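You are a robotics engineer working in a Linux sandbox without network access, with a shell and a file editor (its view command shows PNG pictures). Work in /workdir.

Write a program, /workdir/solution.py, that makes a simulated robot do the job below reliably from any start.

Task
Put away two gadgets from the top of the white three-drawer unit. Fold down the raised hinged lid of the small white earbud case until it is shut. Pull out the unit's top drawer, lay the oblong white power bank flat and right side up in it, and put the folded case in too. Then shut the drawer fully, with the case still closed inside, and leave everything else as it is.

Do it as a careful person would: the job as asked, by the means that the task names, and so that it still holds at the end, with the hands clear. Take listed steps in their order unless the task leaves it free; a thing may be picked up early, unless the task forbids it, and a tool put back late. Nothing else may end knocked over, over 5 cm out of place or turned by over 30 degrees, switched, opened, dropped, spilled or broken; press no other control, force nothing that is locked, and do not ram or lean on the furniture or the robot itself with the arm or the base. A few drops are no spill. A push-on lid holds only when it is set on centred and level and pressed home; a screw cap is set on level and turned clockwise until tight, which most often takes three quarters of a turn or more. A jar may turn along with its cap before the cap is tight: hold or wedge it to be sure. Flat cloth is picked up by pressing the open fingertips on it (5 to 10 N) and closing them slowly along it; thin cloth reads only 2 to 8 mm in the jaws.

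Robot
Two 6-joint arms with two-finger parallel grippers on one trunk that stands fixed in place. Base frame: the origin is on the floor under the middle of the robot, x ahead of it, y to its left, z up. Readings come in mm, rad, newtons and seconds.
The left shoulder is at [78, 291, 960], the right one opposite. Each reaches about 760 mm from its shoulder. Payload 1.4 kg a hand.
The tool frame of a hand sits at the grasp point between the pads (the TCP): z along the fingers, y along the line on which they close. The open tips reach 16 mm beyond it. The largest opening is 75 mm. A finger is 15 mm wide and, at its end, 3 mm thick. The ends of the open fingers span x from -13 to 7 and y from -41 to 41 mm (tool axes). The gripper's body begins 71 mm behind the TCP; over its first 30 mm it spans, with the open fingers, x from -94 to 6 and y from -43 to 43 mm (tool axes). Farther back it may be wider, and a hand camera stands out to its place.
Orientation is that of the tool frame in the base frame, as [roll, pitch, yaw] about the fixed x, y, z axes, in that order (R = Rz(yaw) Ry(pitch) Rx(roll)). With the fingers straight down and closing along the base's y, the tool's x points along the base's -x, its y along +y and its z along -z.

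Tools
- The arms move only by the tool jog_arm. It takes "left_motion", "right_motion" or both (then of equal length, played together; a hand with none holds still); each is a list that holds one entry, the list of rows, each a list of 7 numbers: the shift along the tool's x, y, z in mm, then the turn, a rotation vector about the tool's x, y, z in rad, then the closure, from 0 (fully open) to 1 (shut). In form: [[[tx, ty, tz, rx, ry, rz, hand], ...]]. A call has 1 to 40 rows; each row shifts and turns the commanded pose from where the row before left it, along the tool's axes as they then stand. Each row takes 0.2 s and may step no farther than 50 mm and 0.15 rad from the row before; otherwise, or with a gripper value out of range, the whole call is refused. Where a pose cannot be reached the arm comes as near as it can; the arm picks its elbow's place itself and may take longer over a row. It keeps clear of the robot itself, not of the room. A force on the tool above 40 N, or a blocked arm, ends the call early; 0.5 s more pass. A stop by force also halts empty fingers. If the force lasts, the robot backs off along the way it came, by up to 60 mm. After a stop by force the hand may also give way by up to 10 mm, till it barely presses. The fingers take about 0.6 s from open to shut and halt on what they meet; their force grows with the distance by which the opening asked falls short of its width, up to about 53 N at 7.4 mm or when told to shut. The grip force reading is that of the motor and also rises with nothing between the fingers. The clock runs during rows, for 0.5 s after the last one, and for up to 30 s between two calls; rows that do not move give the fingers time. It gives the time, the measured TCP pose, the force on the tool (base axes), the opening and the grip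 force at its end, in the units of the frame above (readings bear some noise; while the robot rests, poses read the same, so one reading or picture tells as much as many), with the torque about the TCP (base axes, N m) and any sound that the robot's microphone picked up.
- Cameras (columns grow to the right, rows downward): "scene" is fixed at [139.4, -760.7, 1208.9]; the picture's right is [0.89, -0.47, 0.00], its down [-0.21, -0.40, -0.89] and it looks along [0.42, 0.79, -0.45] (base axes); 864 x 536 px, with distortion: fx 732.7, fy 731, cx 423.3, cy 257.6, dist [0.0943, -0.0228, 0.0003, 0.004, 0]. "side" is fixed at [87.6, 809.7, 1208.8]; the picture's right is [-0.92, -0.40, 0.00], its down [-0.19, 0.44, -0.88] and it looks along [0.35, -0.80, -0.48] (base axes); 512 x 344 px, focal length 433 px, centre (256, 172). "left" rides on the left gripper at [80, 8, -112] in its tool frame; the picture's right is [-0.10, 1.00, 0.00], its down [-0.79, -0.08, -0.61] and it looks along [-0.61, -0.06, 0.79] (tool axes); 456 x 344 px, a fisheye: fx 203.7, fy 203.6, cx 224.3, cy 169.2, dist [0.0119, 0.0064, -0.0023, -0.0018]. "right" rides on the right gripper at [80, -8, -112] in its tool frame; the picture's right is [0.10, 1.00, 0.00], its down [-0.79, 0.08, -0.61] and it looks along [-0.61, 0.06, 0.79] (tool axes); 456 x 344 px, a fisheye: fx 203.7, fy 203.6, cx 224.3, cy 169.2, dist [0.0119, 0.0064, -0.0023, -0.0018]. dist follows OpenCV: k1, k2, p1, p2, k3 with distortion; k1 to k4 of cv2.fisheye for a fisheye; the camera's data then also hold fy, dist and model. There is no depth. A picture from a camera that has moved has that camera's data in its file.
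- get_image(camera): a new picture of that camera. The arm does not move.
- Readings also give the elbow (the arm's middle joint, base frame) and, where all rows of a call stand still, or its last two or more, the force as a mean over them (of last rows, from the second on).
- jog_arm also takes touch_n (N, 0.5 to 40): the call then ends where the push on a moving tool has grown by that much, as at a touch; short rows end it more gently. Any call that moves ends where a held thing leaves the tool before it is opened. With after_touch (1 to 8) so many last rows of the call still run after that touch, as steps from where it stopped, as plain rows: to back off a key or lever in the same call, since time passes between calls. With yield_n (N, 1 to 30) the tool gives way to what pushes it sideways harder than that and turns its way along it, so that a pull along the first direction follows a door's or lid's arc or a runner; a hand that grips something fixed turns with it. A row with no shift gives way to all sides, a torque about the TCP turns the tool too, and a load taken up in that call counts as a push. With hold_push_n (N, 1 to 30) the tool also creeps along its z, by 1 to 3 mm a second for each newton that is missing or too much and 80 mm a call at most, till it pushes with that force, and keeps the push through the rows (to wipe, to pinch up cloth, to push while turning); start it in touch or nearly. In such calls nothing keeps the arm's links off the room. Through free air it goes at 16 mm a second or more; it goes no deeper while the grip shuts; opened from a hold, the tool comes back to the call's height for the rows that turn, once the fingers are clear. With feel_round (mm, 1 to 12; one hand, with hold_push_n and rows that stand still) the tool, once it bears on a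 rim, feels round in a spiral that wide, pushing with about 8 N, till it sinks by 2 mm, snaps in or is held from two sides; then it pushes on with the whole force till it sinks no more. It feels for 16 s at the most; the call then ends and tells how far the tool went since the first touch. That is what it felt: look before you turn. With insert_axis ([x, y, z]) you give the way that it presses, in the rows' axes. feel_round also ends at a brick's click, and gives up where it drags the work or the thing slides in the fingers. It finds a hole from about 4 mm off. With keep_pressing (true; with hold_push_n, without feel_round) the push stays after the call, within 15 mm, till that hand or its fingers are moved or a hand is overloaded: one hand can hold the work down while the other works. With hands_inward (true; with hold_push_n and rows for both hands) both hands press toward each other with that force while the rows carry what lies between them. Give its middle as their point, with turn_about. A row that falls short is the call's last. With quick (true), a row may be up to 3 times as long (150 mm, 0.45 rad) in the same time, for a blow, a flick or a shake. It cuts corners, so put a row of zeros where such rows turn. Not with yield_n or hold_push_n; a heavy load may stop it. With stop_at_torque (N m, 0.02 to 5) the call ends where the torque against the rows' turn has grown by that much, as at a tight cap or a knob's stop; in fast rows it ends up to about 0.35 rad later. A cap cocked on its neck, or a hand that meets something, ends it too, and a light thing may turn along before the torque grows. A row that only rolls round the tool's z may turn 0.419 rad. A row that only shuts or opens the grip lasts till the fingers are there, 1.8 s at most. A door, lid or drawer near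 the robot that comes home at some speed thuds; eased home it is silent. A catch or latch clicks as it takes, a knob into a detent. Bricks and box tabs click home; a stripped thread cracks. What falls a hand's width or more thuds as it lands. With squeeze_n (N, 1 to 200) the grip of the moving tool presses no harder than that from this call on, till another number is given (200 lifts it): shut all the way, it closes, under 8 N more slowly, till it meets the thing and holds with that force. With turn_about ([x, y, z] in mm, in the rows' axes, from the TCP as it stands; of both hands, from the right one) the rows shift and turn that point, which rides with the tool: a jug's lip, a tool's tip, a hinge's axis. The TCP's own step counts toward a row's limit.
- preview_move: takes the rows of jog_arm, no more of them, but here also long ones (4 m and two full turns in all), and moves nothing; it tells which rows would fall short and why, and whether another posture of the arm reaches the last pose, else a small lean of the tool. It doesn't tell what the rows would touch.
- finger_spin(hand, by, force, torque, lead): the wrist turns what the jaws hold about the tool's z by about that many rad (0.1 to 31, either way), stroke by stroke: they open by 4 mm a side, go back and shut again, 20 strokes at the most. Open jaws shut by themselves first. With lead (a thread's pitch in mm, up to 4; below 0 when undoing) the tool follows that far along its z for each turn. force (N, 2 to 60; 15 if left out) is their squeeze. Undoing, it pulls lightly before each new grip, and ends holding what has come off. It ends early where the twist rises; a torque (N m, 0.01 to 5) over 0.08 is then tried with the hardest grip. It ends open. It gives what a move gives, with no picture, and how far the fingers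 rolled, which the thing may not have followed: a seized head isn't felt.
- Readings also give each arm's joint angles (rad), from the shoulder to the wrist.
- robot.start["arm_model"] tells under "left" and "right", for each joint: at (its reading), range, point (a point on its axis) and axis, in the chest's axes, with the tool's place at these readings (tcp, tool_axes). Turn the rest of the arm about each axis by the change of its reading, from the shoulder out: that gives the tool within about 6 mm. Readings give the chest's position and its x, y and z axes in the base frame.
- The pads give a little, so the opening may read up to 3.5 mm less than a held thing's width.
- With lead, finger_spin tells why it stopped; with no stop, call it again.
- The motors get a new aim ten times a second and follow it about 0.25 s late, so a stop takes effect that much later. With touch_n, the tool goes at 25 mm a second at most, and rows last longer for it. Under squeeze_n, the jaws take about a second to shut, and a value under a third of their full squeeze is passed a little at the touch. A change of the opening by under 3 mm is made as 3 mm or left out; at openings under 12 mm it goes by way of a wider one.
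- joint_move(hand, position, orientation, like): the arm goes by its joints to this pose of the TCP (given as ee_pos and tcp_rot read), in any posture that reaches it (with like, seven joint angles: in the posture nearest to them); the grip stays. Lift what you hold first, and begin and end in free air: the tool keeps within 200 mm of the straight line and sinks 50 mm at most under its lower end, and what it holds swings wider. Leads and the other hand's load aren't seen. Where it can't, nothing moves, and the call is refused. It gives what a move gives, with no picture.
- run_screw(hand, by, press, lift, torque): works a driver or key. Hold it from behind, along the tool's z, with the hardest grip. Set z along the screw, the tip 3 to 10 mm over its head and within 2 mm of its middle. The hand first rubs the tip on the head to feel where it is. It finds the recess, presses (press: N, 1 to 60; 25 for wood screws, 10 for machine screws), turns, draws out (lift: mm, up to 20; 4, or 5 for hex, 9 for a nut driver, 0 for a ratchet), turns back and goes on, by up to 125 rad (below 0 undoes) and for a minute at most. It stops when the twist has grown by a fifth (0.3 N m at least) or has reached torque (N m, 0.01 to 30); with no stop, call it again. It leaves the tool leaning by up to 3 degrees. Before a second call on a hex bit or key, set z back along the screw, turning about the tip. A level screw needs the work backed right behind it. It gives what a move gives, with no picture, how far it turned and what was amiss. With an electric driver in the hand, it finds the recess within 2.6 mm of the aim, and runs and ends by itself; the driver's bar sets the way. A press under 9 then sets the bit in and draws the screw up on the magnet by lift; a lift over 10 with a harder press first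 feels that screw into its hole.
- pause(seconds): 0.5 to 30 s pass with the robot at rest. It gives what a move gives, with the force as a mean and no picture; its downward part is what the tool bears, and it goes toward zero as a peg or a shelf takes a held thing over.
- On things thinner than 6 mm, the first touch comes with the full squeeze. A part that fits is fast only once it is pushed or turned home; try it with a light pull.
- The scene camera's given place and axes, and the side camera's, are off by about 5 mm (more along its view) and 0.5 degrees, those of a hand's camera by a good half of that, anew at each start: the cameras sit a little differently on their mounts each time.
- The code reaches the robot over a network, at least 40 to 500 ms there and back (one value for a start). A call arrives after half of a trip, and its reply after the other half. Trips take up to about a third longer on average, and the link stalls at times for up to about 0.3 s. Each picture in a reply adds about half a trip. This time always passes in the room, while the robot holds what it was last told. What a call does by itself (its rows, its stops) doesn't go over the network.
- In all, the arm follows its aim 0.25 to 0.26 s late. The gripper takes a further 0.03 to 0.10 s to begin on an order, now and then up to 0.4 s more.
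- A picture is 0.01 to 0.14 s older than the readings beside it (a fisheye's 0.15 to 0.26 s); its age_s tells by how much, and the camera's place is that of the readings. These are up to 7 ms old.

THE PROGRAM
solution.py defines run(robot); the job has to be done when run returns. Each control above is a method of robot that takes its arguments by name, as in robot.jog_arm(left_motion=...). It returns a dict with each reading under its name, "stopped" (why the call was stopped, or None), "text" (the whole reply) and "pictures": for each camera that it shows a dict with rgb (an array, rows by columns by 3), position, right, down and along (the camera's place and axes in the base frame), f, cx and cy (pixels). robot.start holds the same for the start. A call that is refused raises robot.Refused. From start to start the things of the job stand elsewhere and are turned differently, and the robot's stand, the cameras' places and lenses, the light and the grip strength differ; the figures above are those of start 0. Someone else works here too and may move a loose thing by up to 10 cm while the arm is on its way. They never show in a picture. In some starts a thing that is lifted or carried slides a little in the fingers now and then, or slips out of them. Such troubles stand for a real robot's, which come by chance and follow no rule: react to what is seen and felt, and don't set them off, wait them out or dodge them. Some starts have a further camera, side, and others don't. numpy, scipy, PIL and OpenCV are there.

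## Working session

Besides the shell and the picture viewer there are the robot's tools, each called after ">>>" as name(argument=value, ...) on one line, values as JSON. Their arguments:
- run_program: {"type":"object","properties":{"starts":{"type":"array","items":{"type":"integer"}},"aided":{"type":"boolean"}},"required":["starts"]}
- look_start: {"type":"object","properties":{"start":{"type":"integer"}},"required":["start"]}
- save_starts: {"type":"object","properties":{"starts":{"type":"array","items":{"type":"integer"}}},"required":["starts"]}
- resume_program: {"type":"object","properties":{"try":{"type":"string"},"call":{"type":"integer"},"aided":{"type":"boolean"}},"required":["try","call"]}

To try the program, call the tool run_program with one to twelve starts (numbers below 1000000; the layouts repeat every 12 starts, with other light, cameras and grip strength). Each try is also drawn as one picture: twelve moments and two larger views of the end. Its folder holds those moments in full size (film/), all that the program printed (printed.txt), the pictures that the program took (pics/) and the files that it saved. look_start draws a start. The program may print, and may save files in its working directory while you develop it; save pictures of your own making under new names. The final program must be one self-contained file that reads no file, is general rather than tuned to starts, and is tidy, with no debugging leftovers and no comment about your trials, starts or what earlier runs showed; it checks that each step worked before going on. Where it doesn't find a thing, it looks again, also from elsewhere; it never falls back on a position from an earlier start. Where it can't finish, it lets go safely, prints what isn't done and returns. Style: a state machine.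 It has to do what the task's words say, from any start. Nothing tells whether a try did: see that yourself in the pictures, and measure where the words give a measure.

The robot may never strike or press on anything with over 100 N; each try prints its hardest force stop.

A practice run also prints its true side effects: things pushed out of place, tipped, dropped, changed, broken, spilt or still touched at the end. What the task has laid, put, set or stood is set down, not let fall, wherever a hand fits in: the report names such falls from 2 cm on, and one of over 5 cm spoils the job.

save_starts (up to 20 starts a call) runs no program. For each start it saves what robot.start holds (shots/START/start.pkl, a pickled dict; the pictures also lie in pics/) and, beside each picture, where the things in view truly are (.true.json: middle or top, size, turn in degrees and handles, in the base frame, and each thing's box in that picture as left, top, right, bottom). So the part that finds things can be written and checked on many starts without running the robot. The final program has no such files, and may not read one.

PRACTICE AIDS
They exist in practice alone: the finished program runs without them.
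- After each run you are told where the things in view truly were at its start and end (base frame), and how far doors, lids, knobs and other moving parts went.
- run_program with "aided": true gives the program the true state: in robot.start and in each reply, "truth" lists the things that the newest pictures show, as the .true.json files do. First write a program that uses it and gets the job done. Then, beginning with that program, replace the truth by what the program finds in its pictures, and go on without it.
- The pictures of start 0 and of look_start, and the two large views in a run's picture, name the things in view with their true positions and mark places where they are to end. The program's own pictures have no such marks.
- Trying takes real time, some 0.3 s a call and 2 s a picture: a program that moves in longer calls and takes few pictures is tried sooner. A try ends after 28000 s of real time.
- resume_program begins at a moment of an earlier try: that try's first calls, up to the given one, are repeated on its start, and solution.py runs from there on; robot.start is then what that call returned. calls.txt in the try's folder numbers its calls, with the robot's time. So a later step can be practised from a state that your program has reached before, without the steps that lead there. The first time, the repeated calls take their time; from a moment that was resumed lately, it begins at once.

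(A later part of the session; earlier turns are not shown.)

```bash
cd /workdir; cat src/a_geo.py src/b_edges.py src/c_view.py
```

```text
"""Put the earbud case and the power bank away in the top drawer of the white unit.

Everything is planned in the unit's frame: the origin lies on the floor under the middle of
the front edge of its top, x points into the unit, y to its left, z up. Millimetres, radians.
"""
from collections import Counter
from dataclasses import dataclass, field, replace
from enum import Enum, auto
from itertools import product

import cv2
import numpy as np
from scipy.spatial.transform import Rotation

X, Y, Z = EYE = np.eye(3)
NONE = np.zeros(3)
DOWN = np.diag([-1.0, 1.0, -1.0])       # fingers down, closing along y, camera on the -x side
rad = np.radians

# Shape of the unit
TOP_Z, SLAB_Z, DEPTH, HALF_WIDTH, BODY_HALF = 700.0, 670.6, 324.7, 219.3, 215.5
FRONT_X, FRONT_HALF, FRONT_Z = (-11.9, -1.1), 203.0, (468.0, 647.4)
FLOOR_Z, INNER_HALF, TRAVEL = 464.0, 190.0, 240.0
BAR, BAR_HALF, BAR_RADIUS, DRAWER_PITCH = np.array([-35.6, 10.0, 584.6]), 60.0, 4.6, 208.1

# Shape of the gadgets: x across, y along; the hinge of the case is on its +x side
BANK, DISPLAY = np.array([35.0, 85.0, 14.0]), np.array([19.6, 49.8])
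CASE, TRAY_HEIGHT, LID_THICKNESS = np.array([46.0, 60.0, 21.0]), 18.0, 3.0

# Shape of the robot
FULL_OPENING = 75.0
FINGERTIP = np.array([4.0, 0.0, 16.0])
PLATFORM = ((-95, -445, 785), (175, 445, 875))      # with the margin that the robot keeps to it

# Ways of working
FOLD_OPENING, BAR_OPENING, HOVER, CARRY_HEIGHT, SAFE_Z = 18.0, 24.0, 32.0, 18.0, 800.0


class Trouble(Exception):
    """A step could not be done as planned."""


class OutOfReach(Trouble):
    """No arm can take the poses that a step needs."""


# ---------------------------------------------------------------- geometry

def norm(v):
    return np.linalg.norm(v, axis=-1)


def normed(v):
    return v / (norm(v)[..., None] + 1e-12)


def dot(a, b):
    return np.einsum('...i,...i', a, b)


def turn(vector):
    """Rotation matrices of rotation vectors."""
    vector = np.asarray(vector, float)
    return Rotation.from_rotvec(vector.reshape(-1, 3)).as_matrix().reshape(vector.shape + (3,))


def turn_vector(matrix):
    return Rotation.from_matrix(matrix.reshape(-1, 3, 3)).as_rotvec().reshape(matrix.shape[:-1])


def about(axis, angle):
    return turn(np.multiply.outer(angle, axis))


def pose(place=NONE, axes=EYE):
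    """Homogeneous matrices of places and orientations."""
    place, axes = np.asarray(place, float), np.asarray(axes, float)
    out = np.zeros(np.broadcast_shapes(place.shape[:-1], axes.shape[:-2]) + (4, 4))
    out[..., :3, :3], out[..., :3, 3], out[..., 3, 3] = axes, place, 1
    return out


def nudge(six):
    return pose(six[:3], turn(six[3:6]))


def shifted(frame, by):
    return pose(by) @ frame


def carry(frame, points):
    """Points of a frame in the axes that the frame is given in."""
    return np.asarray(points, float) @ frame[:3, :3].T + frame[:3, 3]


def between(a, b, shares):
    """Poses on the straight way from a to b."""
    spin = turn_vector(a[:3, :3].T @ b[:3, :3])
    return pose(a[:3, 3] + np.outer(shares, b[:3, 3] - a[:3, 3]), a[:3, :3] @ turn(np.outer(shares, spin)))


inverse = np.linalg.inv


@dataclass
class Box:
    low: tuple
    high: tuple
    frame: np.ndarray = field(default_factory=pose)

    def distance(self, points):
        local = carry(inverse(self.frame), points)
        gap = np.maximum(np.subtract(self.low, local), local - np.array(self.high))
        return norm(np.maximum(gap, 0)) + np.minimum(gap.max(-1), 0)

    def hides(self, points, eye, shrink=2.0):
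        """Whether the lines from the points to the eye pass through the box."""
        local = inverse(self.frame)
        start = carry(local, points)
        way = carry(local, eye) - start + 1e-9
        a, b = (np.add(self.low, shrink) - start) / way, (np.subtract(self.high, shrink) - start) / way
        return np.minimum(np.maximum(a, b).min(-1), 1) > np.maximum(np.minimum(a, b).max(-1), 0)


def unit_boxes(slide):
    """The solid parts of the unit with its top drawer out by so much."""
    front, back = FRONT_X[0] - slide, FRONT_X[1] - slide
    boxes = [Box((0, -HALF_WIDTH, SLAB_Z), (DEPTH, HALF_WIDTH, TOP_Z)),
             Box((front, -FRONT_HALF, FRONT_Z[0]), (back, FRONT_HALF, FRONT_Z[1])),
             Box((back, -FRONT_HALF, FLOOR_Z - 12), (DEPTH, FRONT_HALF, FLOOR_Z)),
             Box((0, -BODY_HALF, 0), (DEPTH, BODY_HALF, FLOOR_Z))]
    for low, high in ((INNER_HALF, BODY_HALF), (-BODY_HALF, -INNER_HALF)):
        boxes.append(Box((0, low, FLOOR_Z), (DEPTH, high, SLAB_Z)))
        boxes.append(Box((back, max(low, -FRONT_HALF), FLOOR_Z), (0, min(high, FRONT_HALF), FRONT_Z[1])))
    return boxes


# ---------------------------------------------------------------- edge models
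# A model is a table with one row for each point on an edge. The edge may be rounded, and the
# picture is expected to get darker across it toward OUT (with SIGN -1: brighter). It shows
# only while the camera lies on the SEEN side of one face and not on the HIDDEN side of another.

POINT, ALONG, OUT, SEEN, HIDDEN = (slice(i, i + 3) for i in range(0, 15, 3))
RADIUS, SIGN = 15, 16


def edge(a, b, count, out=NONE, seen=NONE, hidden=NONE, radius=0.0, sign=1):
    a, b = np.array(a, float), np.array(b, float)
    points = a + np.outer((np.arange(count) + 0.5) / count, b - a)
    return np.hstack([points, np.tile([*normed(b - a), *out, *seen, *hidden, radius, sign], (count, 1))])


def outline(low, high, radius, counts, without=()):
    """The silhouette edges of a rounded box, but for those beside the faces in 'without'."""
    low, high, rows = np.add(low, radius), np.subtract(high, radius), []
    for k, s, t in product(range(3), (-1, 1), (-1, 1)):
        one, other = s * EYE[k - 1], t * EYE[k - 2]
        if counts[k] and not any(dot(one + other, face) > 0 for face in without):
            start = np.where(one + other > 0, high, low)
            end = start + (high - low) * EYE[k]
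            rows += [edge(start, end, counts[k], one + other, one, other, radius),
                     edge(start, end, counts[k], one + other, other, one, radius)]
    return np.vstack(rows)


def dark_rod(a, b, count):
    return np.vstack([edge(p, q, count, radius=BAR_RADIUS, sign=-1) for p, q in ((a, b), (b, a))])


def placed(model, frame):
    model = model.copy()
    model[:, POINT] = carry(frame, model[:, POINT])
    for part in (ALONG, OUT, SEEN, HIDDEN):
        model[:, part] = model[:, part] @ frame[:3, :3].T
    return model


def silhouette(model, eye):
    """The model's edge points as seen from the eye, the way across each, and which show."""
    sight = normed(eye - model[..., POINT])
    across = normed(np.cross(model[..., ALONG], sight))
    across *= np.where(dot(across, model[..., OUT]) < 0, -1, 1)[..., None]
    shows = (dot(sight, model[..., SEEN]) >= 0) & (dot(sight, model[..., HIDDEN]) <= 0)
    shows &= np.abs(dot(sight, model[..., ALONG])) < 0.97
    return model[..., POINT] + across * model[..., RADIUS, None], across, shows


def handle_edges(level):
    middle = BAR - Z * DRAWER_PITCH * level
    ends = [middle + Y * BAR_HALF * s for s in (-1, 1)]
    posts = [dark_rod(end + X * 6, end + X * 21, 3) for end in ends]
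    return np.vstack([dark_rod(ends[0] + Y * 8, ends[1] - Y * 8, 10), *posts])


BODY_EDGES = np.vstack([
    outline((0, -HALF_WIDTH, SLAB_Z), (DEPTH, HALF_WIDTH, TOP_Z), 7, (24, 32, 0)),
    outline((0, -BODY_HALF, 60), (DEPTH, BODY_HALF, FLOOR_Z), 1, (0, 0, 10), [X]),
    handle_edges(1), handle_edges(2)])
DRAWER_EDGES = np.vstack([
    outline((FRONT_X[0], -FRONT_HALF, FRONT_Z[0]), (FRONT_X[1], FRONT_HALF, FRONT_Z[1]), 2, (0, 28, 10), [-Z]),
    handle_edges(0)])


def unit_edges(slide):
    return np.vstack([BODY_EDGES, placed(DRAWER_EDGES, pose(-X * slide))])


def finger_edges(opening):
    """Outline of the two dark fingers, in the tool's frame."""
    inner = [(-8.2, 0, 13), (-18.9, 0, 0), (-28.6, 0, -15), (-38.7, 0, -30)]
    outer = [(7, 2.2, 13), (7, 4.2, 0), (7, 7.8, -15), (7, 14.3, -30), (7, 20.9, -45), (7, 22.7, -62)]
    rows = []
    for side, (line, out) in product((-1, 1), ((inner, -Y), (outer, Y))):
        points = (np.array(line) + Y * opening / 2) * (1, side, 1)
        rows += [edge(a, b, 5, out * side, sign=-1) for a, b in zip(points, points[1:])]
    return np.vstack(rows)


# ---------------------------------------------------------------- pictures

def sample(image, pixels):
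    flat = pixels.reshape(-1, pixels.shape[-2], 2).astype(np.float32)
    values = cv2.remap(image, flat[..., 0], flat[..., 1], cv2.INTER_LINEAR)
    return values.reshape(pixels.shape[:-1] + image.shape[2:])


class View:
    """One picture, with the pose of its camera and a mask of the pixels that count."""

    def __init__(self, picture):
        self.lens = picture
        axes = np.array([picture['right'], picture['down'], picture['along']], float).T
        self.pose = pose(picture['position'], Rotation.from_matrix(axes).as_matrix())
        grey = np.log(np.asarray(picture['rgb'], np.float32).mean(2) + 8)
        self.grey = cv2.GaussianBlur(grey, (0, 0), 0.8)
        self.mask = np.zeros(grey.shape, np.float32)
        self.mask[3:-3, 3:-3] = 1
        self.fisheye = picture.get('model') == 'fisheye'
        if self.fisheye:
            rows, columns = np.indices(grey.shape)
            self.mask[np.hypot(columns - picture['cx'], rows - picture['cy']) > 1.05 * picture['f']] = 0

    @property
    def eye(self):
        return self.pose[:3, 3]

    def project(self, points, camera=None):
        camera = self.pose if camera is None else camera
        x, y, z = np.moveaxis((points - camera[:3, 3]) @ camera[:3, :3], -1, 0)
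        k = [*self.lens.get('dist', ()), 0, 0, 0, 0, 0]
        if self.fisheye:
            r = np.hypot(x, y) + 1e-9
            angle = np.arctan2(r, z)
            scale = angle * np.polyval([k[3], k[2], k[1], k[0], 1], np.minimum(angle, 1.5) ** 2) / r
            u, v = x * scale, y * scale
        else:
            u, v = (np.clip(w / np.maximum(z, 1e-3), -1.2, 1.2) for w in (x, y))
            r = u * u + v * v
            scale = np.polyval([k[4], k[1], k[0], 1], r)
            u, v = (u * scale + 2 * k[2] * u * v + k[3] * (r + 2 * u * u),
                    v * scale + 2 * k[3] * u * v + k[2] * (r + 2 * v * v))
        return np.stack([u * self.lens['f'] + self.lens['cx'],
                         v * self.lens.get('fy', self.lens['f']) + self.lens['cy']], -1)

    def blank(self, corners, camera=None, margin=3):
        """Take a convex body out of the pixels that count."""
        corners = np.asarray(corners, float)
        points = np.vstack([corners + (corner - corners) * share for corner in corners for share in (0, 0.35)])
        hull = cv2.convexHull(np.round(self.project(points, camera)).astype(np.int32))
        cv2.fillConvexPoly(self.mask, hull, 0)
        cv2.polylines(self.mask, [hull], True, 0, 2 * margin + 1)

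    def blank_gripper(self, mount, opening):
        finger = np.array([(7, 0, 17), (-4, 0, 17), (7, 3, 17), (7, 22, -45), (7, 23, -71), (7, 0, -71), (-75, 0, -62)])
        for side in (-1, 1):
            self.blank((finger + Y * opening / 2) * (1, side, 1), mount)
        self.blank(list(product((7,), (-20, opening / 2 + 23), (-61, -75))), mount)
        self.blank(list(product((7, -94), (-60, 60), (-73, -130))), mount)

    def trace(self, model, blocks=(), camera=None):
        """Where the model's edges fall in the picture, the way they get darker, and which show."""
        camera = self.pose if camera is None else camera
        points, across, shows = silhouette(model, camera[:3, 3])
        for box in blocks:
            shows &= ~box.hides(points, camera[:3, 3])
        pixels = self.project(points, camera)
        along = normed(self.project(points + model[:, ALONG], camera) - pixels)
        darker = along[:, ::-1] * (-1, 1)
        darker *= (np.sign(dot(self.project(points + across, camera) - pixels, darker)) * model[:, SIGN])[:, None]
        return pixels, darker, shows & (sample(self.mask, pixels) > 0.99)

    def seek(self, pixels, darker, reach):
        """The best step in brightness near each pixel: how far off it lies, and its weight."""
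        steps = np.arange(-reach - 1, reach + 1.1, 0.5)
        line = pixels[:, None] + darker[:, None] * steps[:, None]
        profile = sum(sample(self.grey, line + darker[:, None, ::-1] * (-k, k)) for k in (-1.5, 0, 1.5)) / 3
        slope, steps = profile[:, :-2] - profile[:, 2:], steps[1:-1]
        best = np.argmax((slope * np.exp(-0.85 * (steps / reach) ** 2))[:, 1:-1], 1) + 1
        before, peak, after = (slope[np.arange(len(best)), best + k] for k in (-1, 0, 1))
        offset = steps[best] + 0.25 * np.clip((before - after) / np.minimum(before - 2 * peak + after, -1e-6), -1, 1)
        return offset, np.where((peak >= before) & (peak >= after) & (peak > 0.012), np.minimum(peak / 0.05, 1), 0)

    def slopes(self, blur):
        """For each pixel the way in which the picture gets darker; at a clear edge its length nears 1."""
        grey = cv2.GaussianBlur(self.grey, (0, 0), blur)
        slope = -np.dstack([cv2.Sobel(grey, -1, 1, 0), cv2.Sobel(grey, -1, 0, 1)]) / 8
        return slope / (norm(slope) + 0.015)[..., None] * self.mask[..., None]

    def sweep(self, model, xs, ys, yaws, blur):
        """How well the upright model fits at each place and yaw: the sum of its edges, and their number."""
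        step, slopes = xs[1] - xs[0], self.slopes(blur)
        points = model[:, POINT] + normed(model[:, OUT]) * model[:, RADIUS, None]
        pad = int(norm(points[:, :2]).max() / step) + 2
        wide = np.meshgrid(*(v[0] + step * np.arange(-pad, len(v) + pad) for v in (xs, ys)), indexing='ij')
        kinds, kind_of = np.unique(np.c_[np.round(points[:, 2]), model[:, 3:]], axis=0, return_inverse=True)
        total, count = np.zeros((2, len(yaws), len(xs), len(ys)), np.float32)
        for height in np.unique(kinds[:, 0]):
            plane = np.dstack([*wide, np.full_like(wide[0], height)])
            pixels, sight = self.project(plane), normed(self.eye - plane).astype(np.float32)
            slope, valid = sample(slopes, pixels), sample(self.mask, pixels) > 0.99
            darker = np.dstack([dot(self.project(plane + axis) - pixels, slope) for axis in EYE])
            darker = (normed(darker) * norm(slope)[..., None]).astype(np.float32)
            sideways = np.cross(sight, darker)
            for k, (i, yaw) in product(np.flatnonzero(kinds[:, 0] == height), enumerate(yaws)):
                spin = about(Z, yaw).astype(np.float32)
                along, out, seen, hidden = kinds[k, 1:13].reshape(4, 3).astype(np.float32) @ spin.T
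                shows = valid & (sight @ seen >= 0) & (sight @ hidden <= 0)
                fit = sideways @ along * np.where(sight @ np.cross(out, along) < 0, -1, 1) * kinds[k, -1]
                fit = np.maximum(fit, 0) ** 2 / (1.01 - (sight @ along) ** 2) * shows
                for a, b in np.round(points[kind_of.ravel() == k] @ spin[:2].T / step).astype(int) + pad:
                    total[i] += fit[a:a + len(xs), b:b + len(ys)]
                    count[i] += shows[a:a + len(xs), b:b + len(ys)]
        return total, count

    def aim(self, model, blocks, limit=rad(10), step=rad(0.7)):
        """The turn of the camera about its own axes that best lays the model on the picture."""
        _, darker, shows = self.trace(model, blocks)
        rays = carry(inverse(self.pose), silhouette(model, self.eye)[0][shows])
        angles, slopes, best = np.arange(-limit, limit + step / 2, step), self.slopes(1.5), (-1, NONE)
        for roll in angles[::2]:
            turns = np.array(list(product(angles, angles, [roll])))
            fit = dot(sample(slopes, self.project(rays @ turn(turns), pose())), darker[shows])
            fit = (np.maximum(fit, 0) ** 2).sum(1)
            best = max(best, (fit.max(), turns[fit.argmax()]), key=lambda item: item[0])
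        return best[1]


@dataclass
class Fit:
    value: np.ndarray
    spread: np.ndarray      # covariance
    share: float            # of the edge points in view, those found where the model has them
    count: int              # edge points in view
    merit: float            # points found, less a price for straying from the prior


def fit_edges(views, scene, prior, spread, reaches, start=None, blocks=()):
    """Least-squares fit of a model to the pictures. scene(value) gives the model and the cameras' poses."""
    root = np.linalg.cholesky(spread)
    state = np.zeros(len(prior)) if start is None else np.linalg.solve(root, start - prior)
    for reach in reaches:
        scenes = [scene(prior + root @ (state + 1e-3 * step)) for step in (0 * state, *np.eye(len(state)))]
        normal, pull, found, count = np.eye(len(state)), -state, 0.0, 0
        for k, view in enumerate(views):
            pixels, darker, shows = view.trace(scenes[0][0], blocks, scenes[0][1][k])
            if not shows.any():
                continue
            pixels, darker = pixels[shows], darker[shows]
            offset, weight = view.seek(pixels, darker, reach)
            moved = [view.project(silhouette(model[shows], cameras[k][:3, 3])[0], cameras[k]) for model, cameras in scenes[1:]]
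            slopes = dot(np.array(moved) - pixels, darker) / 1e-3
            found, count = found + weight[np.abs(offset) < 1.1].sum(), count + len(pixels)
            weight = weight / (1 + (offset / (0.3 * reach)) ** 2)
            normal, pull = normal + (slopes * weight) @ slopes.T, pull + slopes @ (weight * offset)
        state = state + np.linalg.solve(normal, pull)
    return Fit(prior + root @ state, root @ inverse(normal) @ root.T, found / max(count, 1), count, found - state @ state / 2)


def variances(*sigmas):
    return np.diag(np.hstack(sigmas).astype(float) ** 2)
```

```bash
cd /workdir; cat src/d_arm.py src/e_gadget.py
```

```text
# ---------------------------------------------------------------- arms

JOINTS = [0, 1, 3, 4, 5, 6]
FRICTION = np.array([4, 11, 10, 10, 6, 5]) / 1000       # a joint comes to rest about so far short of its aim
STRAIGHT = np.array([0, 0, 0.58, 0, 0, 0])              # a nearly straight elbow does not hold its place
FLEX = np.r_[[1.5] * 3, [rad(0.3)] * 3]                 # error of the tool that differs from look to look


class Arm:
    """One arm: its kinematics, the errors of its readings as the camera shows them, and its moves."""

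    def __init__(self, robot, name):
        self.robot, self.name, self.side = robot, name, 1 if name == 'left' else -1
        start, model = robot.start, robot.start['arm_model'][name]
        chest = pose(start['chest position'], np.array(start['chest axes'], float).T)
        self.zero, self.limits = np.array(model['at'])[JOINTS], np.array(model['range'])[JOINTS]
        self.points = carry(chest, np.array(model['point'])[JOINTS])
        self.axes = normed(np.array(model['axis'])[JOINTS] @ chest[:3, :3].T)
        self.tool = chest @ pose(model['tcp'], Rotation.from_matrix(np.array(model['tool_axes']).T).as_matrix())
        self.given_mount = inverse(self.tool) @ View(start['pictures'][name]).pose
        self.base = pose()                              # the robot's base in the unit's frame
        self.errors = np.zeros(15)                      # joint offsets, shift of the base, flex at the tool
        self.spread = variances(rad([1.5, 2.5, 3, 4, 4, 3]), [14] * 3, FLEX)
        self.mount_errors = np.zeros(6), variances([2.5] * 3, [rad(0.3)] * 3)
        self.last_look = None                           # the tool's pose at the last look that fitted
        self.lags = np.array([-FRICTION, FRICTION])     # of each joint after a move down or up
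        self.heading = np.zeros(6)
        self.closure = 0.0
        self.adrift = False                             # a row fell short, so the commanded pose is in doubt
        self.read(start)
        self.aim = self.angles.copy()                   # joint angles of the commanded pose

    def read(self, reply):
        self.reply = reply
        self.angles = np.array(reply[self.name + '_joint angles'])[JOINTS]
        self.opening = reply[self.name + '_opening']

    # kinematics

    def chain(self, angles, errors=None):
        """The tool's pose, a point on each joint's axis, and the axes."""
        errors = self.errors if errors is None else errors
        spins = turn((angles + errors[:6] - self.zero)[..., None] * self.axes)
        frame, points, axes = np.broadcast_to(shifted(self.base, errors[6:9]), angles.shape[:-1] + (4, 4)), [], []
        for k, (point, axis) in enumerate(zip(self.points, self.axes)):
            points.append(frame[..., :3, :3] @ point + frame[..., :3, 3])
            axes.append(frame[..., :3, :3] @ axis)
            frame = frame @ pose(point - spins[..., k, :, :] @ point, spins[..., k, :, :])
        return frame @ self.tool @ nudge(errors[9:15]), np.stack(points, -2), np.stack(axes, -2)

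    @property
    def pose(self):
        return self.chain(self.angles)[0]

    @property
    def mount(self):
        return self.given_mount @ nudge(self.mount_errors[0])

    def drawn_in(self, poses, inward, up):
        """Poses moved level toward the shoulder, and up."""
        way = normed((carry(self.base, self.points[1]) - poses[..., :3, 3]) * (1, 1, 0))
        return shifted(poses, way * inward + Z * up)

    def solve(self, goals, seed=None):
        """Joint angles for tool poses, and the room that each leaves to the joints' limits (below 0: out of reach)."""
        seed = np.array([0.5, 1.0, 1.3, 0.3, 1.57, 0.0]) if seed is None else seed
        angles = np.broadcast_to(seed, (len(goals), 6)).copy()
        active, miss = np.arange(len(goals)), np.zeros(len(goals))
        for _ in range(25):
            tool, points, axes = self.chain(angles[active])
            place, goal = tool[:, :3, 3], goals[active]
            error = np.hstack([goal[:, :3, 3] - place, 200 * turn_vector(goal[:, :3, :3] @ tool[:, :3, :3].mT)])
            slopes = np.concatenate([np.cross(axes, place[:, None] - points), 200 * axes], -1)
            step = np.linalg.solve(slopes @ slopes.mT + 20 * np.eye(6), slopes @ error[..., None])[..., 0]
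            step /= np.maximum(1, np.abs(step).max(1, keepdims=True) / 0.4)
            angles[active], miss[active] = np.clip(angles[active] + step, *self.limits.T), norm(error)
            active = active[miss[active] > 0.2]
            if not len(active):
                break
        room = np.minimum(angles - self.limits[:, 0] - STRAIGHT, self.limits[:, 1] - angles).min(1)
        return angles, np.where(miss < 1, room, -1)

    def spheres(self, angles, opening):
        """Balls that cover the hand, but for its fingertips, and the forearm."""
        half = opening / 2
        hand = [(88, 8 * self.side, -119, 21), (45, 8 * self.side, -119, 9), (-44, 0, -122, 36), (-44, 0, -175, 34)]
        for s in (-1, 1):
            hand += [(-3, s * (half + 7), -30, 10), (-3, s * (half + 12), -58, 11), (-45, s * (half + 5), -42, 8),
                     (-85, s * (half + 11), -66, 12), (-80, s * 30, -86, 15), (-8, s * 30, -86, 15)]
        hand = np.array(hand, float)
        tool, points, axes = self.chain(angles)
        elbow, wrist, motor = points[..., 2, :], points[..., 3, :], points[..., 4, :]
        rise = np.cross(normed(wrist - elbow), axes[..., 2, :])
        arm = [motor + 24 * axes[..., 4, :] * np.sign(dot(axes[..., 4, :], motor - points[..., 5, :]))[..., None], wrist]
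        arm += [elbow + (wrist - elbow) * k + rise * 50 * (1 - k) for k in (0.25, 0.5, 0.75)]
        centres = hand[:, :3] @ tool[..., :3, :3].mT + tool[..., None, :3, 3]
        return np.concatenate([centres, np.stack(arm, -2)], -2), np.r_[hand[:, 3], 41, 42, 36, 36, 36]

    def clearance(self, angles, opening, boxes):
        centres, radii = self.spheres(angles, opening)
        boxes = [*boxes, Box(*PLATFORM, shifted(self.base, self.errors[6:9]))]
        return np.min([(box.distance(centres) - radii).min(-1) for box in boxes], 0)

    def strain(self, poses, opening, boxes, margin=25.0):
        """A cost for tool poses, which grows near the joints' limits and near the boxes."""
        angles, room = self.solve(poses.reshape(-1, 4, 4))
        gap = self.clearance(angles, opening, boxes) / margin
        cost = 4 * np.maximum(1 - room / 0.3, 0) ** 2 + 4 * np.maximum(1 - gap, 0) ** 2
        return np.where((room > 0.04) & (gap > 0.3), cost, np.inf).reshape(poses.shape[:-2])

    # moves

    def jog(self, aims, **options):
        """Command the joint angles one after the other, as rows of tool steps."""
        frames = self.chain(np.vstack([self.aim, aims]), 0 * self.errors)[0]
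        rows = []
        for a, b in zip(frames, frames[1:]):
            whole = inverse(a) @ b
            count = int(max(norm(whole[:3, 3]) / 45, norm(turn_vector(whole[:3, :3])) / 0.14)) + 1
            way = between(a, b, np.linspace(0, 1, count + 1))
            rows += [[*s[:3, 3].tolist(), *turn_vector(s[:3, :3]).tolist(), self.closure] for s in inverse(way[:-1]) @ way[1:]]
        for first in range(0, len(rows), 40):
            self.read(self.robot.jog_arm(**{self.name + '_motion': [rows[first:first + 40]]}, **options))
            self.adrift |= any('out of reach' in key for key in self.reply)
            if self.reply['stopped']:
                self.aim = self.angles.copy()
                raise Trouble(f'the {self.name} arm was stopped: {self.reply["stopped"]}')
        self.aim = np.array(aims[-1])

    def follow(self, path, free=True):
        """Pass through joint angles, each aimed beyond by what friction will hold back."""
        aims, last = [], self.angles
        for angles in path:
            self.heading = np.where(np.abs(angles - last) > 0.0015, np.sign(angles - last), self.heading)
            last = np.where(np.abs(angles - last) > 0.0015, angles, last)
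            aims.append(angles + self.lags.mean(0) + self.heading * np.diff(self.lags, axis=0)[0] / 2)
        start = self.angles
        self.jog(np.clip(aims, *self.limits.T))
        if free and not self.adrift and self.angles[2] > STRAIGHT[2] + 0.1:
            for k in np.flatnonzero((self.angles - start) * self.heading > 0.004):
                row = int(self.heading[k] > 0)
                self.lags[row, k] += 0.35 * np.clip(self.aim[k] - self.angles[k] - self.lags[row, k], -0.012, 0.012)

    def track(self, goals, step):
        """Joint angles along straight lines through tool poses, about a step (mm) apart and slower at the ends."""
        goals = np.array([self.pose, *goals])
        lengths = [max(norm(b[:3, 3] - a[:3, 3]), 250 * norm(turn_vector(a[:3, :3].T @ b[:3, :3])), 0.1)
                   for a, b in zip(goals, goals[1:])]
        marks = np.r_[0, np.cumsum(lengths)]
        places = np.interp(eased(marks[-1] / step) * marks[-1], marks, np.arange(len(goals)))
        poses = [between(goals[k], goals[k + 1], [s - k])[0] for s in places for k in [min(int(s), len(goals) - 2)]]
        angles, room = self.solve(np.array(poses), self.angles)
        if room.min() < -0.25:
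            raise Trouble(f'the {self.name} arm cannot reach along the way')
        return angles

    def glide(self, *goals, step=12.0, free=True):
        self.follow(self.track(goals, step), free)

    def anchor(self):
        """Command the pose that the arm is at, in the robot's own terms."""
        reply, self.aim, self.adrift = self.reply, self.angles.copy(), False
        self.read(self.robot.joint_move(hand=self.name, position=list(reply[self.name + '_ee_pos']),
                                        orientation=list(reply[self.name + '_tcp_rot']),
                                        like=list(reply[self.name + '_joint angles'])))

    def swing(self, angles):
        """Go to joint angles by turning the joints evenly."""
        if self.adrift:
            self.anchor()
        way = angles - self.angles
        if np.abs(way).max() > 0.03:
            self.follow(self.angles + np.outer(eased(np.abs(way * (1.5, 1.5, 1.3, 1, 1, 0.8)).max() / 0.11), way))

    def miss(self, goal):
        return carry(self.pose, FINGERTIP) - carry(goal, FINGERTIP)

    def enter(self, goal, back, tolerance):
        """Come to a pose in a straight line from so far back; try again, aimed off by the miss, if it misses."""
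        aim = goal
        for _ in range(3):
            self.glide(shifted(aim, back), aim, step=6, free=False)
            if norm(self.miss(goal)) < tolerance:
                return
            aim = shifted(aim, -np.clip(0.8 * self.miss(goal), -4, 4))
            self.glide(shifted(self.pose, 1.3 * back), step=8, free=False)
        raise Trouble(f'the {self.name} hand does not get to its place')

    def press(self, way, behind, limit):
        """Creep on till something holds the hand back by so many mm, and tell whether it did."""
        start, stride = self.pose, 3.5
        step = self.solve(shifted(start, way * stride)[None], self.angles)[0][0] - self.angles
        for asked in np.arange(stride, limit + stride, stride):
            self.jog(np.clip(self.aim + np.outer((0.25, 0.5, 0.75, 1), step), *self.limits.T))
            if asked - dot(carry(self.pose, FINGERTIP) - carry(start, FINGERTIP), way) > behind:
                return True
        return False

    def relax(self):
        """Stop pushing on whatever the hand touches."""
        aim = self.angles + self.lags.mean(0)
        self.jog([(self.aim + aim) / 2, aim])

    def grip(self, opening, **options):
        self.closure = float(np.clip(1 - opening / FULL_OPENING, 0, 1))
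        self.jog([self.aim] * 2, **options)

    def rest(self):
        for _ in range(4):
            before = self.pose
            self.read(self.robot.pause(seconds=0.5))
            if norm(self.miss(before)) < 1.5:
                return


def eased(steps):
    """Shares of a way, in about so many even steps, that start and end slowly."""
    even = max(int(np.ceil(steps - 1.6)), 0)
    sizes = np.r_[0.4, np.ones(even), 0.6, 0.3, 0.1]
    return np.cumsum(sizes) / sizes.sum()



# ---------------------------------------------------------------- gadgets

def lid_frame(angle):
    return pose((CASE[0] / 2, 0, TRAY_HEIGHT), about(Y, angle))


@dataclass
class Gadget:
    name: str
    size: np.ndarray
    frame: np.ndarray = None    # at the middle of the underside
    lid: float = 0.0
    laid: bool = False          # set down in the drawer and seen there

    @property
    def yaw(self):
        return np.arctan2(self.frame[1, 0], self.frame[0, 0])

    @property
    def corners(self):
        return np.array(list(product((-0.5, 0.5), (-0.5, 0.5), (0, 1)))) * self.size

    @property
    def in_drawer(self):
        return self.frame[2, 3] < SLAB_Z

    @property
    def box(self):
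        return Box(self.corners[0], self.corners[-1] + Z * CASE[0] * np.sin(self.lid), self.frame)
```

```bash
cd /workdir; cat src/f_plan.py src/g_eyes.py
```

```text
# ---------------------------------------------------------------- plans

def hand_axes(yaw, lean, cant=0.0):
    """With no yaw the fingers close along y, lean toward +x and cant toward +y."""
    return about(Z, yaw) @ about(X, cant) @ about(Y, -np.asarray(lean)) @ DOWN


def tip_poses(points, axes):
    return pose(points - axes @ FINGERTIP, axes)


def grid(*ranges):
    return np.array(list(product(*ranges)), float).T


def cheapest(options, what):
    """The plan of least cost among (cost, plan) pairs."""
    cost, plan = min(options, key=lambda option: option[0], default=(np.inf, None))
    if not np.isfinite(cost):
        raise OutOfReach(f'no arm can {what}')
    return plan


def lid_stroke(case, axes, angles):
    """Tool poses that draw the lid along: first the fingers' edge bears on its rim, then the tips on its face."""
    axes = case.frame[:3, :3].T @ axes
    lean = np.arctan2(axes[..., 0, 2], -axes[..., 2, 2])
    poses = []
    for angle in angles:
        over_rim = np.clip((angle + lean - np.pi / 2) / 0.2 + 0.5, 0, 1)[..., None]
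        on_lid = carry(lid_frame(angle), (-CASE[0], 0, LID_THICKNESS)) + (1 - over_rim) * 14 * lid_frame(angle)[:3, 0]
        on_finger = np.array([7.0, 0.0, 16.0]) - over_rim * 14 * Z
        poses.append(case.frame @ pose(on_lid - (axes @ on_finger[..., None])[..., 0], axes))
    return np.array(poses)


def plan_fold(arms, case, boxes):
    """The arm, the hand's axes and the way behind the lid."""
    yaw, lean = grid(rad(np.arange(-180, 180, 15)), rad(np.arange(0, 56, 5)))
    axes, options = hand_axes(case.yaw + yaw, lean), []
    stroke = lid_stroke(case, axes, [case.lid, 0])
    stroke[0, :, :3, 3] += 10 * case.frame[:3, 0] + 6 * Z
    for arm in arms:
        cost = arm.strain(stroke, FOLD_OPENING, boxes).sum(0) + 6 * np.sin(yaw) ** 2 + lean ** 2
        options.append((cost.min(), (arm, axes[cost.argmin()])))
    return cheapest(options, 'reach behind the lid')


def bar_poses(slide, axes, along):
    return pose(BAR - X * slide + np.multiply.outer(along, Y), axes)


def plan_stroke(arms, start, ends):
    """The arm that moves the drawer by its handle, the hand's first and last pose, and where the drawer ends."""
    lean, cant = grid(rad(np.arange(-20, 46, 5)), rad(np.arange(-10, 36, 5)))
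    change = np.subtract.outer(lean, lean) ** 2 + np.subtract.outer(cant, cant) ** 2
    options = []
    for arm, side in product(arms, (-1, 1)):
        axes, along = hand_axes(side * np.pi / 2, lean, -side * cant), np.zeros(len(lean))

        def strain(slide):
            poses = bar_poses(slide, axes, along)
            cost = arm.strain(np.array([poses, poses @ pose(-Z * 40), poses @ pose(-Z * 80)]), 0, []).max(0)
            cost += arm.strain(poses, BAR_OPENING, unit_boxes(slide), 6)
            return poses, cost + lean ** 2 + cant ** 2

        first, first_cost = strain(start)
        for rank, end in enumerate(ends):
            last, last_cost = strain(end)
            cost = np.add.outer(first_cost, last_cost) + 5 * change + rank
            i, k = np.unravel_index(cost.argmin(), cost.shape)
            options.append((cost[i, k], (arm, first[i], last[k], end)))
    return cheapest(options, 'move the drawer')


@dataclass
class Grasp:
    arm: Arm
    hold: np.ndarray        # the tool's pose in the gadget's frame
    width: float

    @property
    def opening(self):
        return min(self.width + 28, FULL_OPENING)


def rank_grasps(arms, gadget, boxes):
    """The best grasps that can be reached, each with its cost."""
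    options = []
    for arm, quarter in product(arms, range(4)):
        width, length = gadget.size[1 - quarter % 2], gadget.size[quarter % 2]
        if width > FULL_OPENING - 10:
            continue
        skews = rad(np.arange(-24, 25, 6)) if width < 50 else rad([-6, 0, 6])
        skew, lean, along = grid(skews, rad(np.arange(-15, 51, 5)), np.array([-0.15, 0, 0.15]) * length)
        points = np.outer(along, about(Z, quarter * np.pi / 2) @ X) + 3 * Z
        holds = tip_poses(points, hand_axes(quarter * np.pi / 2 + skew, lean))
        poses = np.array([gadget.frame @ holds, shifted(gadget.frame @ holds, Z * HOVER)])
        cost = arm.strain(poses, min(width + 28, FULL_OPENING), boxes).max(0)
        cost += 1.5 * np.abs(poses[0, :, 0, 1])
        cost += (skew / rad(15)) ** 2 + lean ** 2 + (along / 18) ** 2
        options += [(cost[k], Grasp(arm, holds[k], width)) for k in np.argsort(cost)[:4] if np.isfinite(cost[k])]
    return sorted(options, key=lambda option: option[0])[:8]


def plan_lay(grasp, gadget, slide, boxes, others):
    """The cost and the gadget's frame at the best place on the drawer's floor."""
    x, y, yaw = grid(-slide / 2 + np.array([-25, 0, 25]), np.arange(-120, 121, 30), rad(np.arange(0, 360, 15)))
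    frames = pose(np.c_[x, y, np.full_like(x, FLOOR_Z)], about(Z, yaw))
    corners = gadget.corners @ frames[:, :3, :3].mT + frames[:, None, :3, 3]
    gap = np.min([-corners[..., 0], corners[..., 0] + slide, INNER_HALF - np.abs(corners[..., 1]),
                  *(box.distance(corners) for box in others)], (0, 2))
    cost = np.where(gap > 15, 3 * np.maximum(1 - gap / 60, 0) ** 2, np.inf)
    cost += 0.3 * np.abs((yaw - gadget.yaw + np.pi) % (2 * np.pi) - np.pi) + np.abs(y - gadget.frame[1, 3]) / 200
    for height in (0, 130, TOP_Z + CARRY_HEIGHT - FLOOR_Z):
        free = np.isfinite(cost)
        if free.any():
            cost[free] += grasp.arm.strain(shifted(frames[free], Z * height) @ grasp.hold, grasp.opening, boxes + others, 35)
    return cost.min(), frames[cost.argmin()]


def plan_stow(arms, gadget, slide, others):
    """A grasp of the gadget, and the place in the drawer to which that grasp can take it."""
    options, boxes = [], unit_boxes(slide)
    for cost, grasp in rank_grasps(arms, gadget, boxes + others):
        more, frame = plan_lay(grasp, gadget, slide, boxes, others)
        options.append((cost + 0.5 * more, (grasp, frame)))
    return cheapest(options, f'take the {gadget.name} to the drawer')


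# ---------------------------------------------------------------- looking

class Eyes:
    """The cameras, and what they have shown of the unit."""

    def __init__(self, robot, arms):
        self.robot, self.arms = robot, arms
        self.slide, self.slide_doubt = 0.0, 15.0
        self.fixed = {}                         # pose of each fixed camera in the unit's frame

    def picture(self, camera):
        return View(self.robot.get_image(camera=camera)['pictures'][camera])

    def find_unit(self, views):
        """Place the robot and the fixed cameras in the unit's frame."""
        xs, ys, yaws = np.arange(320, 761, 8.0), np.arange(-344, 345, 8.0), rad(np.arange(-39, 40, 3))
        model = unit_edges(6)
        model = model[np.abs(model[:, ALONG] @ Z) < 0.5][::2]
        best = None
        for view in views.values():
            total, count = view.sweep(model, xs, ys, yaws, view.lens['f'] / 300)
            k, i, j = np.unravel_index((total / (count + 30)).argmax(), total.shape)

            def scene(value):
                base = inverse(pose((*value[:2], 0), about(Z, value[2])))
                return unit_edges(value[3]), [base @ v.pose @ nudge(value[4 + 6 * n:]) for n, v in enumerate(views.values())]

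            fit = fit_edges(list(views.values()), scene, np.r_[xs[i], ys[j], yaws[k], 6, np.zeros(6 * len(views))],
                            variances(15, 15, rad(3), 10, *[[5] * 3, [rad(0.4)] * 3] * len(views)),
                            (12, 10, 8, 6, 4, 3, 2, 2), blocks=unit_boxes(6))
            if best is None or fit.share > best[0].share:
                best = fit, scene(fit.value)[1]
        fit, cameras = best
        if fit.share < 0.4 or fit.count < 60:
            raise Trouble('the drawer unit was not found')
        self.slide, self.slide_doubt, self.fixed = fit.value[3], 2.0, dict(zip(views, cameras))
        for arm in self.arms:
            arm.base = inverse(pose((*fit.value[:2], 0), about(Z, fit.value[2])))

    def look_fixed(self):
        views = []
        for name, camera in self.fixed.items():
            views.append(self.picture(name))
            views[-1].pose = camera
        return views

    def look(self, arm, held=None):
        """A picture from the hand. The unit's edges in it tell where the hand and the drawer truly are."""
        arm.rest()
        view = self.picture(arm.name)
        if arm.closure == 0:
            self.fit_mount(arm, view)
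        view.blank_gripper(arm.mount, arm.opening)

        def scene(value):
            return unit_edges(value[15]), [arm.chain(arm.angles, value[:15])[0] @ arm.mount]

        moved = np.inf if arm.last_look is None else np.abs(arm.angles - arm.last_look).sum()
        kept = np.r_[np.ones(9), np.full(6, np.exp(-moved / 0.5))]
        prior, spread = np.r_[kept * arm.errors, self.slide], variances(np.zeros(15), self.slide_doubt)
        spread[:15, :15] = arm.spread * np.outer(kept, kept) + variances(np.zeros(9), np.sqrt(1.02 - kept[9:] ** 2) * FLEX)
        start, blocks = prior.copy(), unit_boxes(self.slide) + ([held] if held else [])
        if arm.last_look is None:
            view.pose = scene(prior)[1][0]
            flex = arm.mount @ pose(NONE, turn(view.aim(unit_edges(self.slide), blocks))) @ inverse(arm.mount)
            start[9:15] = np.r_[flex[:3, 3], turn_vector(flex[:3, :3])]
        fit = max((fit_edges([view], scene, prior, spread, (*wide, 5, 4, 3, 2, 2), start, blocks)
                   for wide in ((), (10, 8, 6), (20, 18, 14, 10, 7))), key=lambda fit: fit.merit)
        view.fit = fit
        if fit.share > 0.4 and fit.count > 25:
            arm.errors, arm.spread, arm.last_look = fit.value[:15], fit.spread[:15, :15], arm.angles
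            self.slide, self.slide_doubt = fit.value[15], max(np.sqrt(fit.spread[15, 15]), 1.0)
        elif arm.last_look is None:
            raise Trouble(f'the {arm.name} hand does not see the unit')
        view.pose = arm.pose @ arm.mount
        return view

    @staticmethod
    def fit_mount(arm, view):
        """Learn from the open fingers how the camera sits on the hand."""
        model = finger_edges(FULL_OPENING)
        fit = fit_edges([view], lambda value: (model, [arm.given_mount @ nudge(value)]), *arm.mount_errors, (7, 5, 3, 2))
        if fit.share > 0.4:
            arm.mount_errors = fit.value, fit.spread
```

```bash
cd /workdir; cat src/h_job.py; echo ------; cat dev/aided_tail.py; echo -----; cat dev/build.sh; echo ----; cat dev/core.py
```

```text
# ---------------------------------------------------------------- the job

class State(Enum):
    FIND_UNIT = auto()
    SURVEY = auto()
    FOLD_LID = auto()
    OPEN_DRAWER = auto()
    PICK = auto()
    LAY = auto()
    SHUT_DRAWER = auto()
    RECOVER = auto()
    FINISH = auto()
    END = auto()


class Job:
    def __init__(self, robot):
        self.robot = robot
        self.arms = [Arm(robot, name) for name in ('left', 'right')]
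        self.eyes = Eyes(robot, self.arms)
        self.bank, self.case = Gadget('power bank', BANK), Gadget('earbud case', CASE, lid=rad(100))
        self.busy = None            # the arm at work; the other one is parked
        self.gadget = None          # the gadget to be stowed next
        self.grasp = None           # how it is held, while it is
        self.place = None           # where it is to go
        self.tries = Counter()

    def run(self):
        state = State.FIND_UNIT
        while state is not State.END:
            self.tries[state] += 1
            if self.tries[state] > 8:
                break
            try:
                state = getattr(self, state.name.lower())()
            except (Trouble, self.robot.Refused) as trouble:
                print(f'{state.name}: {trouble}')
                state = State.RECOVER

    def others(self, gadget=None):
        return [other.box for other in (self.bank, self.case) if other is not gadget and other.frame is not None]

    # getting about

    def rise(self, arm):
        here = arm.pose
        if here[2, 3] < SAFE_Z - 10:
            arm.glide(shifted(here, Z * (SAFE_Z - here[2, 3])), step=25)

    def park(self, arm):
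        self.rise(arm)
        goal = arm.base @ pose(arm.points[1] + (215, 0, -35), DOWN)
        arm.swing(arm.solve(goal[None], arm.angles)[0][0])

    def engage(self, arm):
        """Make room for this arm, and let it learn where it is."""
        if self.busy is not arm:
            self.park(self.arms[arm is self.arms[0]])
            self.busy = arm
        if arm.last_look is None:
            self.overview(arm)

    def travel(self, arm, goal):
        """Go to a pose from above, with the fingers open."""
        self.engage(arm)
        self.rise(arm)
        arm.closure = 0.0
        arm.swing(arm.solve(shifted(goal, Z * max(SAFE_Z - goal[2, 3], 0))[None])[0][0])
        if norm(arm.miss(goal)) > 15:
            arm.glide(goal, step=25)

    def overview(self, arm):
        self.rise(arm)
        goal = pose((-130, 50 * arm.side, 860), hand_axes(-0.25 * arm.side, rad(12)))
        arm.swing(arm.solve(goal[None])[0][0])
        return self.eyes.look(arm)

    def watch(self, arm, gadget, limit):
        """Look at the gadget again; the plan is off if it has moved by more than the limit."""
        before = carry(gadget.frame, gadget.corners)
        if not self.find(gadget, [self.eyes.look(arm)]):
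            raise Trouble(f'the {gadget.name} is not to be seen')
        if norm(carry(gadget.frame, gadget.corners) - before).max() > limit:
            raise Trouble(f'the {gadget.name} is not where it was')

    # states

    def find_unit(self):
        pictures = self.robot.start['pictures']
        self.eyes.find_unit({name: View(pictures[name]) for name in ('scene', 'side') if name in pictures})
        return State.SURVEY

    def survey(self):
        arm = self.busy or self.arms[1]
        if self.busy is None:
            self.park(self.arms[0])
            self.busy = arm
        views = [self.overview(arm), *self.eyes.look_fixed()]
        if self.eyes.slide < 3 and self.bank.laid and self.case.laid:
            return State.FINISH
        for gadget in (self.bank, self.case):
            self.find(gadget, views)
        if self.case.lid > rad(4):
            return State.FOLD_LID
        waiting = [gadget for gadget in (self.bank, self.case) if not gadget.laid]
        if not waiting:
            return State.SHUT_DRAWER
        if self.eyes.slide < 150:
            return State.OPEN_DRAWER
        self.gadget = waiting[0]
        return State.PICK

    def fold_lid(self):
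        case = self.case
        arm, axes = plan_fold(self.arms, case, unit_boxes(self.eyes.slide) + self.others(case))

        def behind():
            return shifted(lid_stroke(case, axes, [case.lid])[0], 9 * case.frame[:3, 0] + 8 * Z)

        self.mark('plan', arm, behind(), pose())
        self.travel(arm, arm.drawn_in(behind(), 25, 45))
        self.watch(arm, case, 20)
        arm.grip(FOLD_OPENING)
        arm.glide(shifted(behind(), Z * 32), shifted(behind(), Z * 22))
        self.watch(arm, case, 8)
        arm.enter(behind(), Z * 18, 4.5)
        self.mark('behind', arm, behind())
        arm.glide(*lid_stroke(case, axes, np.linspace(case.lid, 0, 11)), step=5, free=False)
        self.mark('folded', arm, lid_stroke(case, axes, [0])[0])
        arm.glide(shifted(arm.pose, Z * 35), step=10, free=False)
        arm.grip(FULL_OPENING)
        self.watch(arm, case, 30)
        return State.SURVEY

    def move_drawer(self, ends):
        eyes = self.eyes
        start = eyes.slide
        arm, first, last, end = plan_stroke(self.arms, start, ends)
        self.mark('plan', arm, first, last @ inverse(first))

        def at_bar(back):
            return shifted(first, X * (start - eyes.slide - 1.5)) @ pose(-Z * back)

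        self.travel(arm, at_bar(80))
        eyes.look(arm)
        arm.grip(BAR_OPENING)
        arm.glide(at_bar(32))
        eyes.look(arm)
        self.mark('over bar', arm, at_bar(32))
        arm.enter(at_bar(0), -28 * first[:3, 2], 5)
        self.mark('at bar', arm, at_bar(0))
        arm.grip(0, squeeze_n=12)
        if not 4 < arm.opening < 14:
            raise Trouble('the handle is not in the fingers')
        before = arm.pose
        arm.glide(last, step=9, free=False)
        self.mark('moved', arm, last)
        if end == 0:
            arm.press(X, 9, 60)
        else:
            arm.press(-X, 12, arm.miss(last)[0] - 4)
        self.mark('settled', arm, last)
        arm.relax()
        eyes.slide, eyes.slide_doubt = eyes.slide + before[0, 3] - arm.pose[0, 3], 8.0
        arm.grip(BAR_OPENING)
        arm.glide(arm.pose @ pose(-Z * 60), step=10, free=False)
        arm.grip(FULL_OPENING)
        eyes.look(arm)
        return State.SURVEY

    def open_drawer(self):
        return self.move_drawer(range(230, 150, -10))

    def shut_drawer(self):
        return self.move_drawer([0])

    def pick(self):
        gadget = self.gadget
        grasp, self.place = plan_stow(self.arms, gadget, self.eyes.slide, self.others(gadget))
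        arm = grasp.arm
        self.mark('plan', arm, grasp.hold, self.place)

        def above(height):
            return shifted(gadget.frame @ grasp.hold, Z * height)

        self.travel(arm, arm.drawn_in(above(70), 25, 0))
        self.watch(arm, gadget, 20)
        arm.grip(grasp.opening)
        arm.glide(above(HOVER + 15), above(HOVER))
        self.watch(arm, gadget, 8)
        self.mark('hover', arm, above(HOVER))
        arm.enter(above(0), Z * (HOVER - 5), 4.5)
        self.mark('at gadget', arm, above(0))
        arm.grip(0, squeeze_n=30)
        self.mark('gripped', arm, above(0))
        if abs(arm.opening - grasp.width + 1) > 5:
            raise Trouble(f'the {gadget.name} is not in the fingers')
        self.grasp = grasp
        arm.glide(shifted(arm.pose, Z * CARRY_HEIGHT), step=6, free=False)
        self.eyes.look(arm)
        return State.LAY

    def lay(self):
        gadget, grasp, eyes = self.gadget, self.grasp, self.eyes
        arm, goal = grasp.arm, self.place @ grasp.hold
        above = shifted(goal, Z * (arm.pose[2, 3] - goal[2, 3]))
        arm.glide(above, step=15)
        self.mark('above', arm, above)
        eyes.look(arm)
        arm.glide(shifted(goal, Z * 25), step=15)
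        eyes.look(arm)
        arm.glide(shifted(goal, Z * 4), step=5, free=False)
        self.mark('down', arm, goal)
        arm.press(-Z, 4, 30)
        self.mark('pressed', arm, goal)
        arm.relax()
        arm.grip(grasp.opening)
        self.grasp = None
        self.mark('released', arm, goal)
        gadget.frame, gadget.laid = self.place, True
        arm.glide(shifted(arm.pose, Z * 50), step=10, free=False)
        arm.grip(FULL_OPENING)
        self.find(gadget, [eyes.look(arm)])
        return State.SURVEY

    def recover(self):
        arm = self.busy
        arm.relax()
        self.grasp = None
        arm.grip(FULL_OPENING)
        self.eyes.look(arm)
        self.rise(arm)
        return State.SURVEY

    def finish(self):
        self.park(self.busy)
        return State.END


def run(robot):
    Job(robot).run()
------


# ================= DEV HARNESS
import pickle, time, traceback
np.set_printoptions(precision=1,suppress=True,linewidth=200)
class Rec:
    def __init__(s,r): s.r=r; s.start=r.start; s.Refused=r.Refused; s.log=[]; s.T={}; s.upd(r.start); s.t=0
    def upd(s,r):
        for o in r.get('truth',[]):
            if 'top' not in o: s.T[o['name']]=o
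    def __getattr__(s,n):
        def f(**k):
            r=getattr(s.r,n)(**k); s.upd(r); s.t=r.get('t',s.t); s.log.append((n,k,r))
            if any('reach' in x for x in r): print('   !! short',len(s.log),[r[x] for x in r if 'reach' in x])
            if r.get('heard') or r.get('stopped'): print('   !!',len(s.log),s.t,r.get('heard'),r.get('stopped'))
            return r
        return f
VIEWS=[]
_look=Eyes.look
def look(self,arm,*a,**k):
    before=arm.pose; t=time.process_time(); v=_look(self,arm,*a,**k); d=inverse(before)@arm.pose; f=v.fit
    print(f' look#{len(self.robot.log)} {arm.name} share {f.share:.2f} n {f.count} d',arm.pose[:3,3]-before[:3,3],np.degrees(turn_vector(d[:3,:3])),f'slide {self.slide:.1f} true',self.robot.T.get('white unit top drawer',{}).get('now'),'|',*[(o['centre'],o['yaw'],o['tilt']) for n,o in self.robot.T.items() if n in('white power bank','earbud case')])
    VIEWS.append(dict(call=len(self.robot.log),cam=arm.name,pose=v.pose,lens=v.lens,slide=self.slide,mount=arm.mount,opening=arm.opening,truth=dict(self.robot.T)))
    return v
Eyes.look=look
_lf=Eyes.look_fixed
def look_fixed(self):
    vs=_lf(self)
    for n,v in zip(self.fixed,vs): VIEWS.append(dict(call=len(self.robot.log),cam=n,pose=v.pose,lens=v.lens,slide=self.slide,truth=dict(self.robot.T)))
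    return vs
Eyes.look_fixed=look_fixed
def describe(T):
    R=T[:3,:3]; y=R[:,1]; yaw=np.arctan2(-y[0],y[1]); z=about(Z,-yaw)@R[:,2]
    return f'{T[:3,3]} yaw {np.degrees(yaw):.0f} lean {np.degrees(np.arcsin(z[0])):.0f} cant {np.degrees(np.arcsin(y[2])):.0f}'
def mark(self,tag,arm,goal,more=None):
    if more is not None: return print(tag,arm.name,describe(goal),describe(more@goal))
    d=inverse(goal)@arm.pose; r=arm.reply
    print(f'{tag} #{len(self.robot.log)} t={r["t"]} miss',carry(arm.pose,FINGERTIP)-carry(goal,FINGERTIP),np.degrees(turn_vector(d[:3,:3])),'F',r[arm.name+'_force'],'op',arm.opening,r[arm.name+'_gripper_force'],'q3',arm.angles[2],'lag',(arm.aim-arm.angles)*1000)
Job.mark=mark
def find(self,g,views):
    T=self.robot.T; h=T['white unit top drawer']; R=about(Z,rad(3.5))
    if not hasattr(self,'U'):
        self.U=pose(np.array(h['handles'][0])-R@(BAR-X*h['now']),R); self.U[2,3]=0
    o=T['white power bank' if g is self.bank else 'earbud case']
    g.frame=inverse(self.U)@pose([*o['centre'][:2],o['foot_top_z'][0]],about(Z,rad(o['yaw']+90)))
    if g is self.case: g.lid=rad(T['earbud case lid']['now'])
    print('   truth',g.name,g.frame[:3,3],round(np.degrees(g.yaw)),o['tilt'],round(np.degrees(g.lid)))
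    return True
Job.find=find
def run(robot):
    r=Rec(robot); j=Job(r)
    try: j.run()
    except Exception: traceback.print_exc(file=__import__('sys').stdout)
    finally:
        for n,k,x in r.log: x.pop('pictures',None)
        pickle.dump(dict(start=robot.start,log=r.log,views=VIEWS,U=getattr(j,'U',None)),open('log.pkl','wb'))
        print('\n'*400)
-----
#!/bin/bash
cd /workdir; cat src/*.py > solution.py; [ -n "$1" ] && cat dev/$1.py >> solution.py; python3 -c "import ast;ast.parse(open('solution.py').read())"; wc -l solution.py
----
import sys,time,glob,pickle,os; sys.path.insert(0,'/workdir/dev')
from lib import start,gam
for _f in sorted(glob.glob('/workdir/src/*.py')): exec(compile(open(_f).read(),_f,'exec'))
np.set_printoptions(precision=1,suppress=True,linewidth=170)
class Fake:
    def __init__(s,st): s.start=st
def true_unit(i): return pose([539.3-50*(i%12==5),25.7+50*(i%12==1),0],about(Z,rad(3.5)))
def describe(T):
    R=T[:3,:3]; y=R[:,1]; yaw=np.arctan2(-y[0],y[1]); z=about(Z,-yaw)@R[:,2]
    return f'{T[:3,3]} yaw {np.degrees(yaw):.0f} lean {np.degrees(np.arcsin(z[0])):.0f} cant {np.degrees(np.arcsin(y[2])):.0f}'
```

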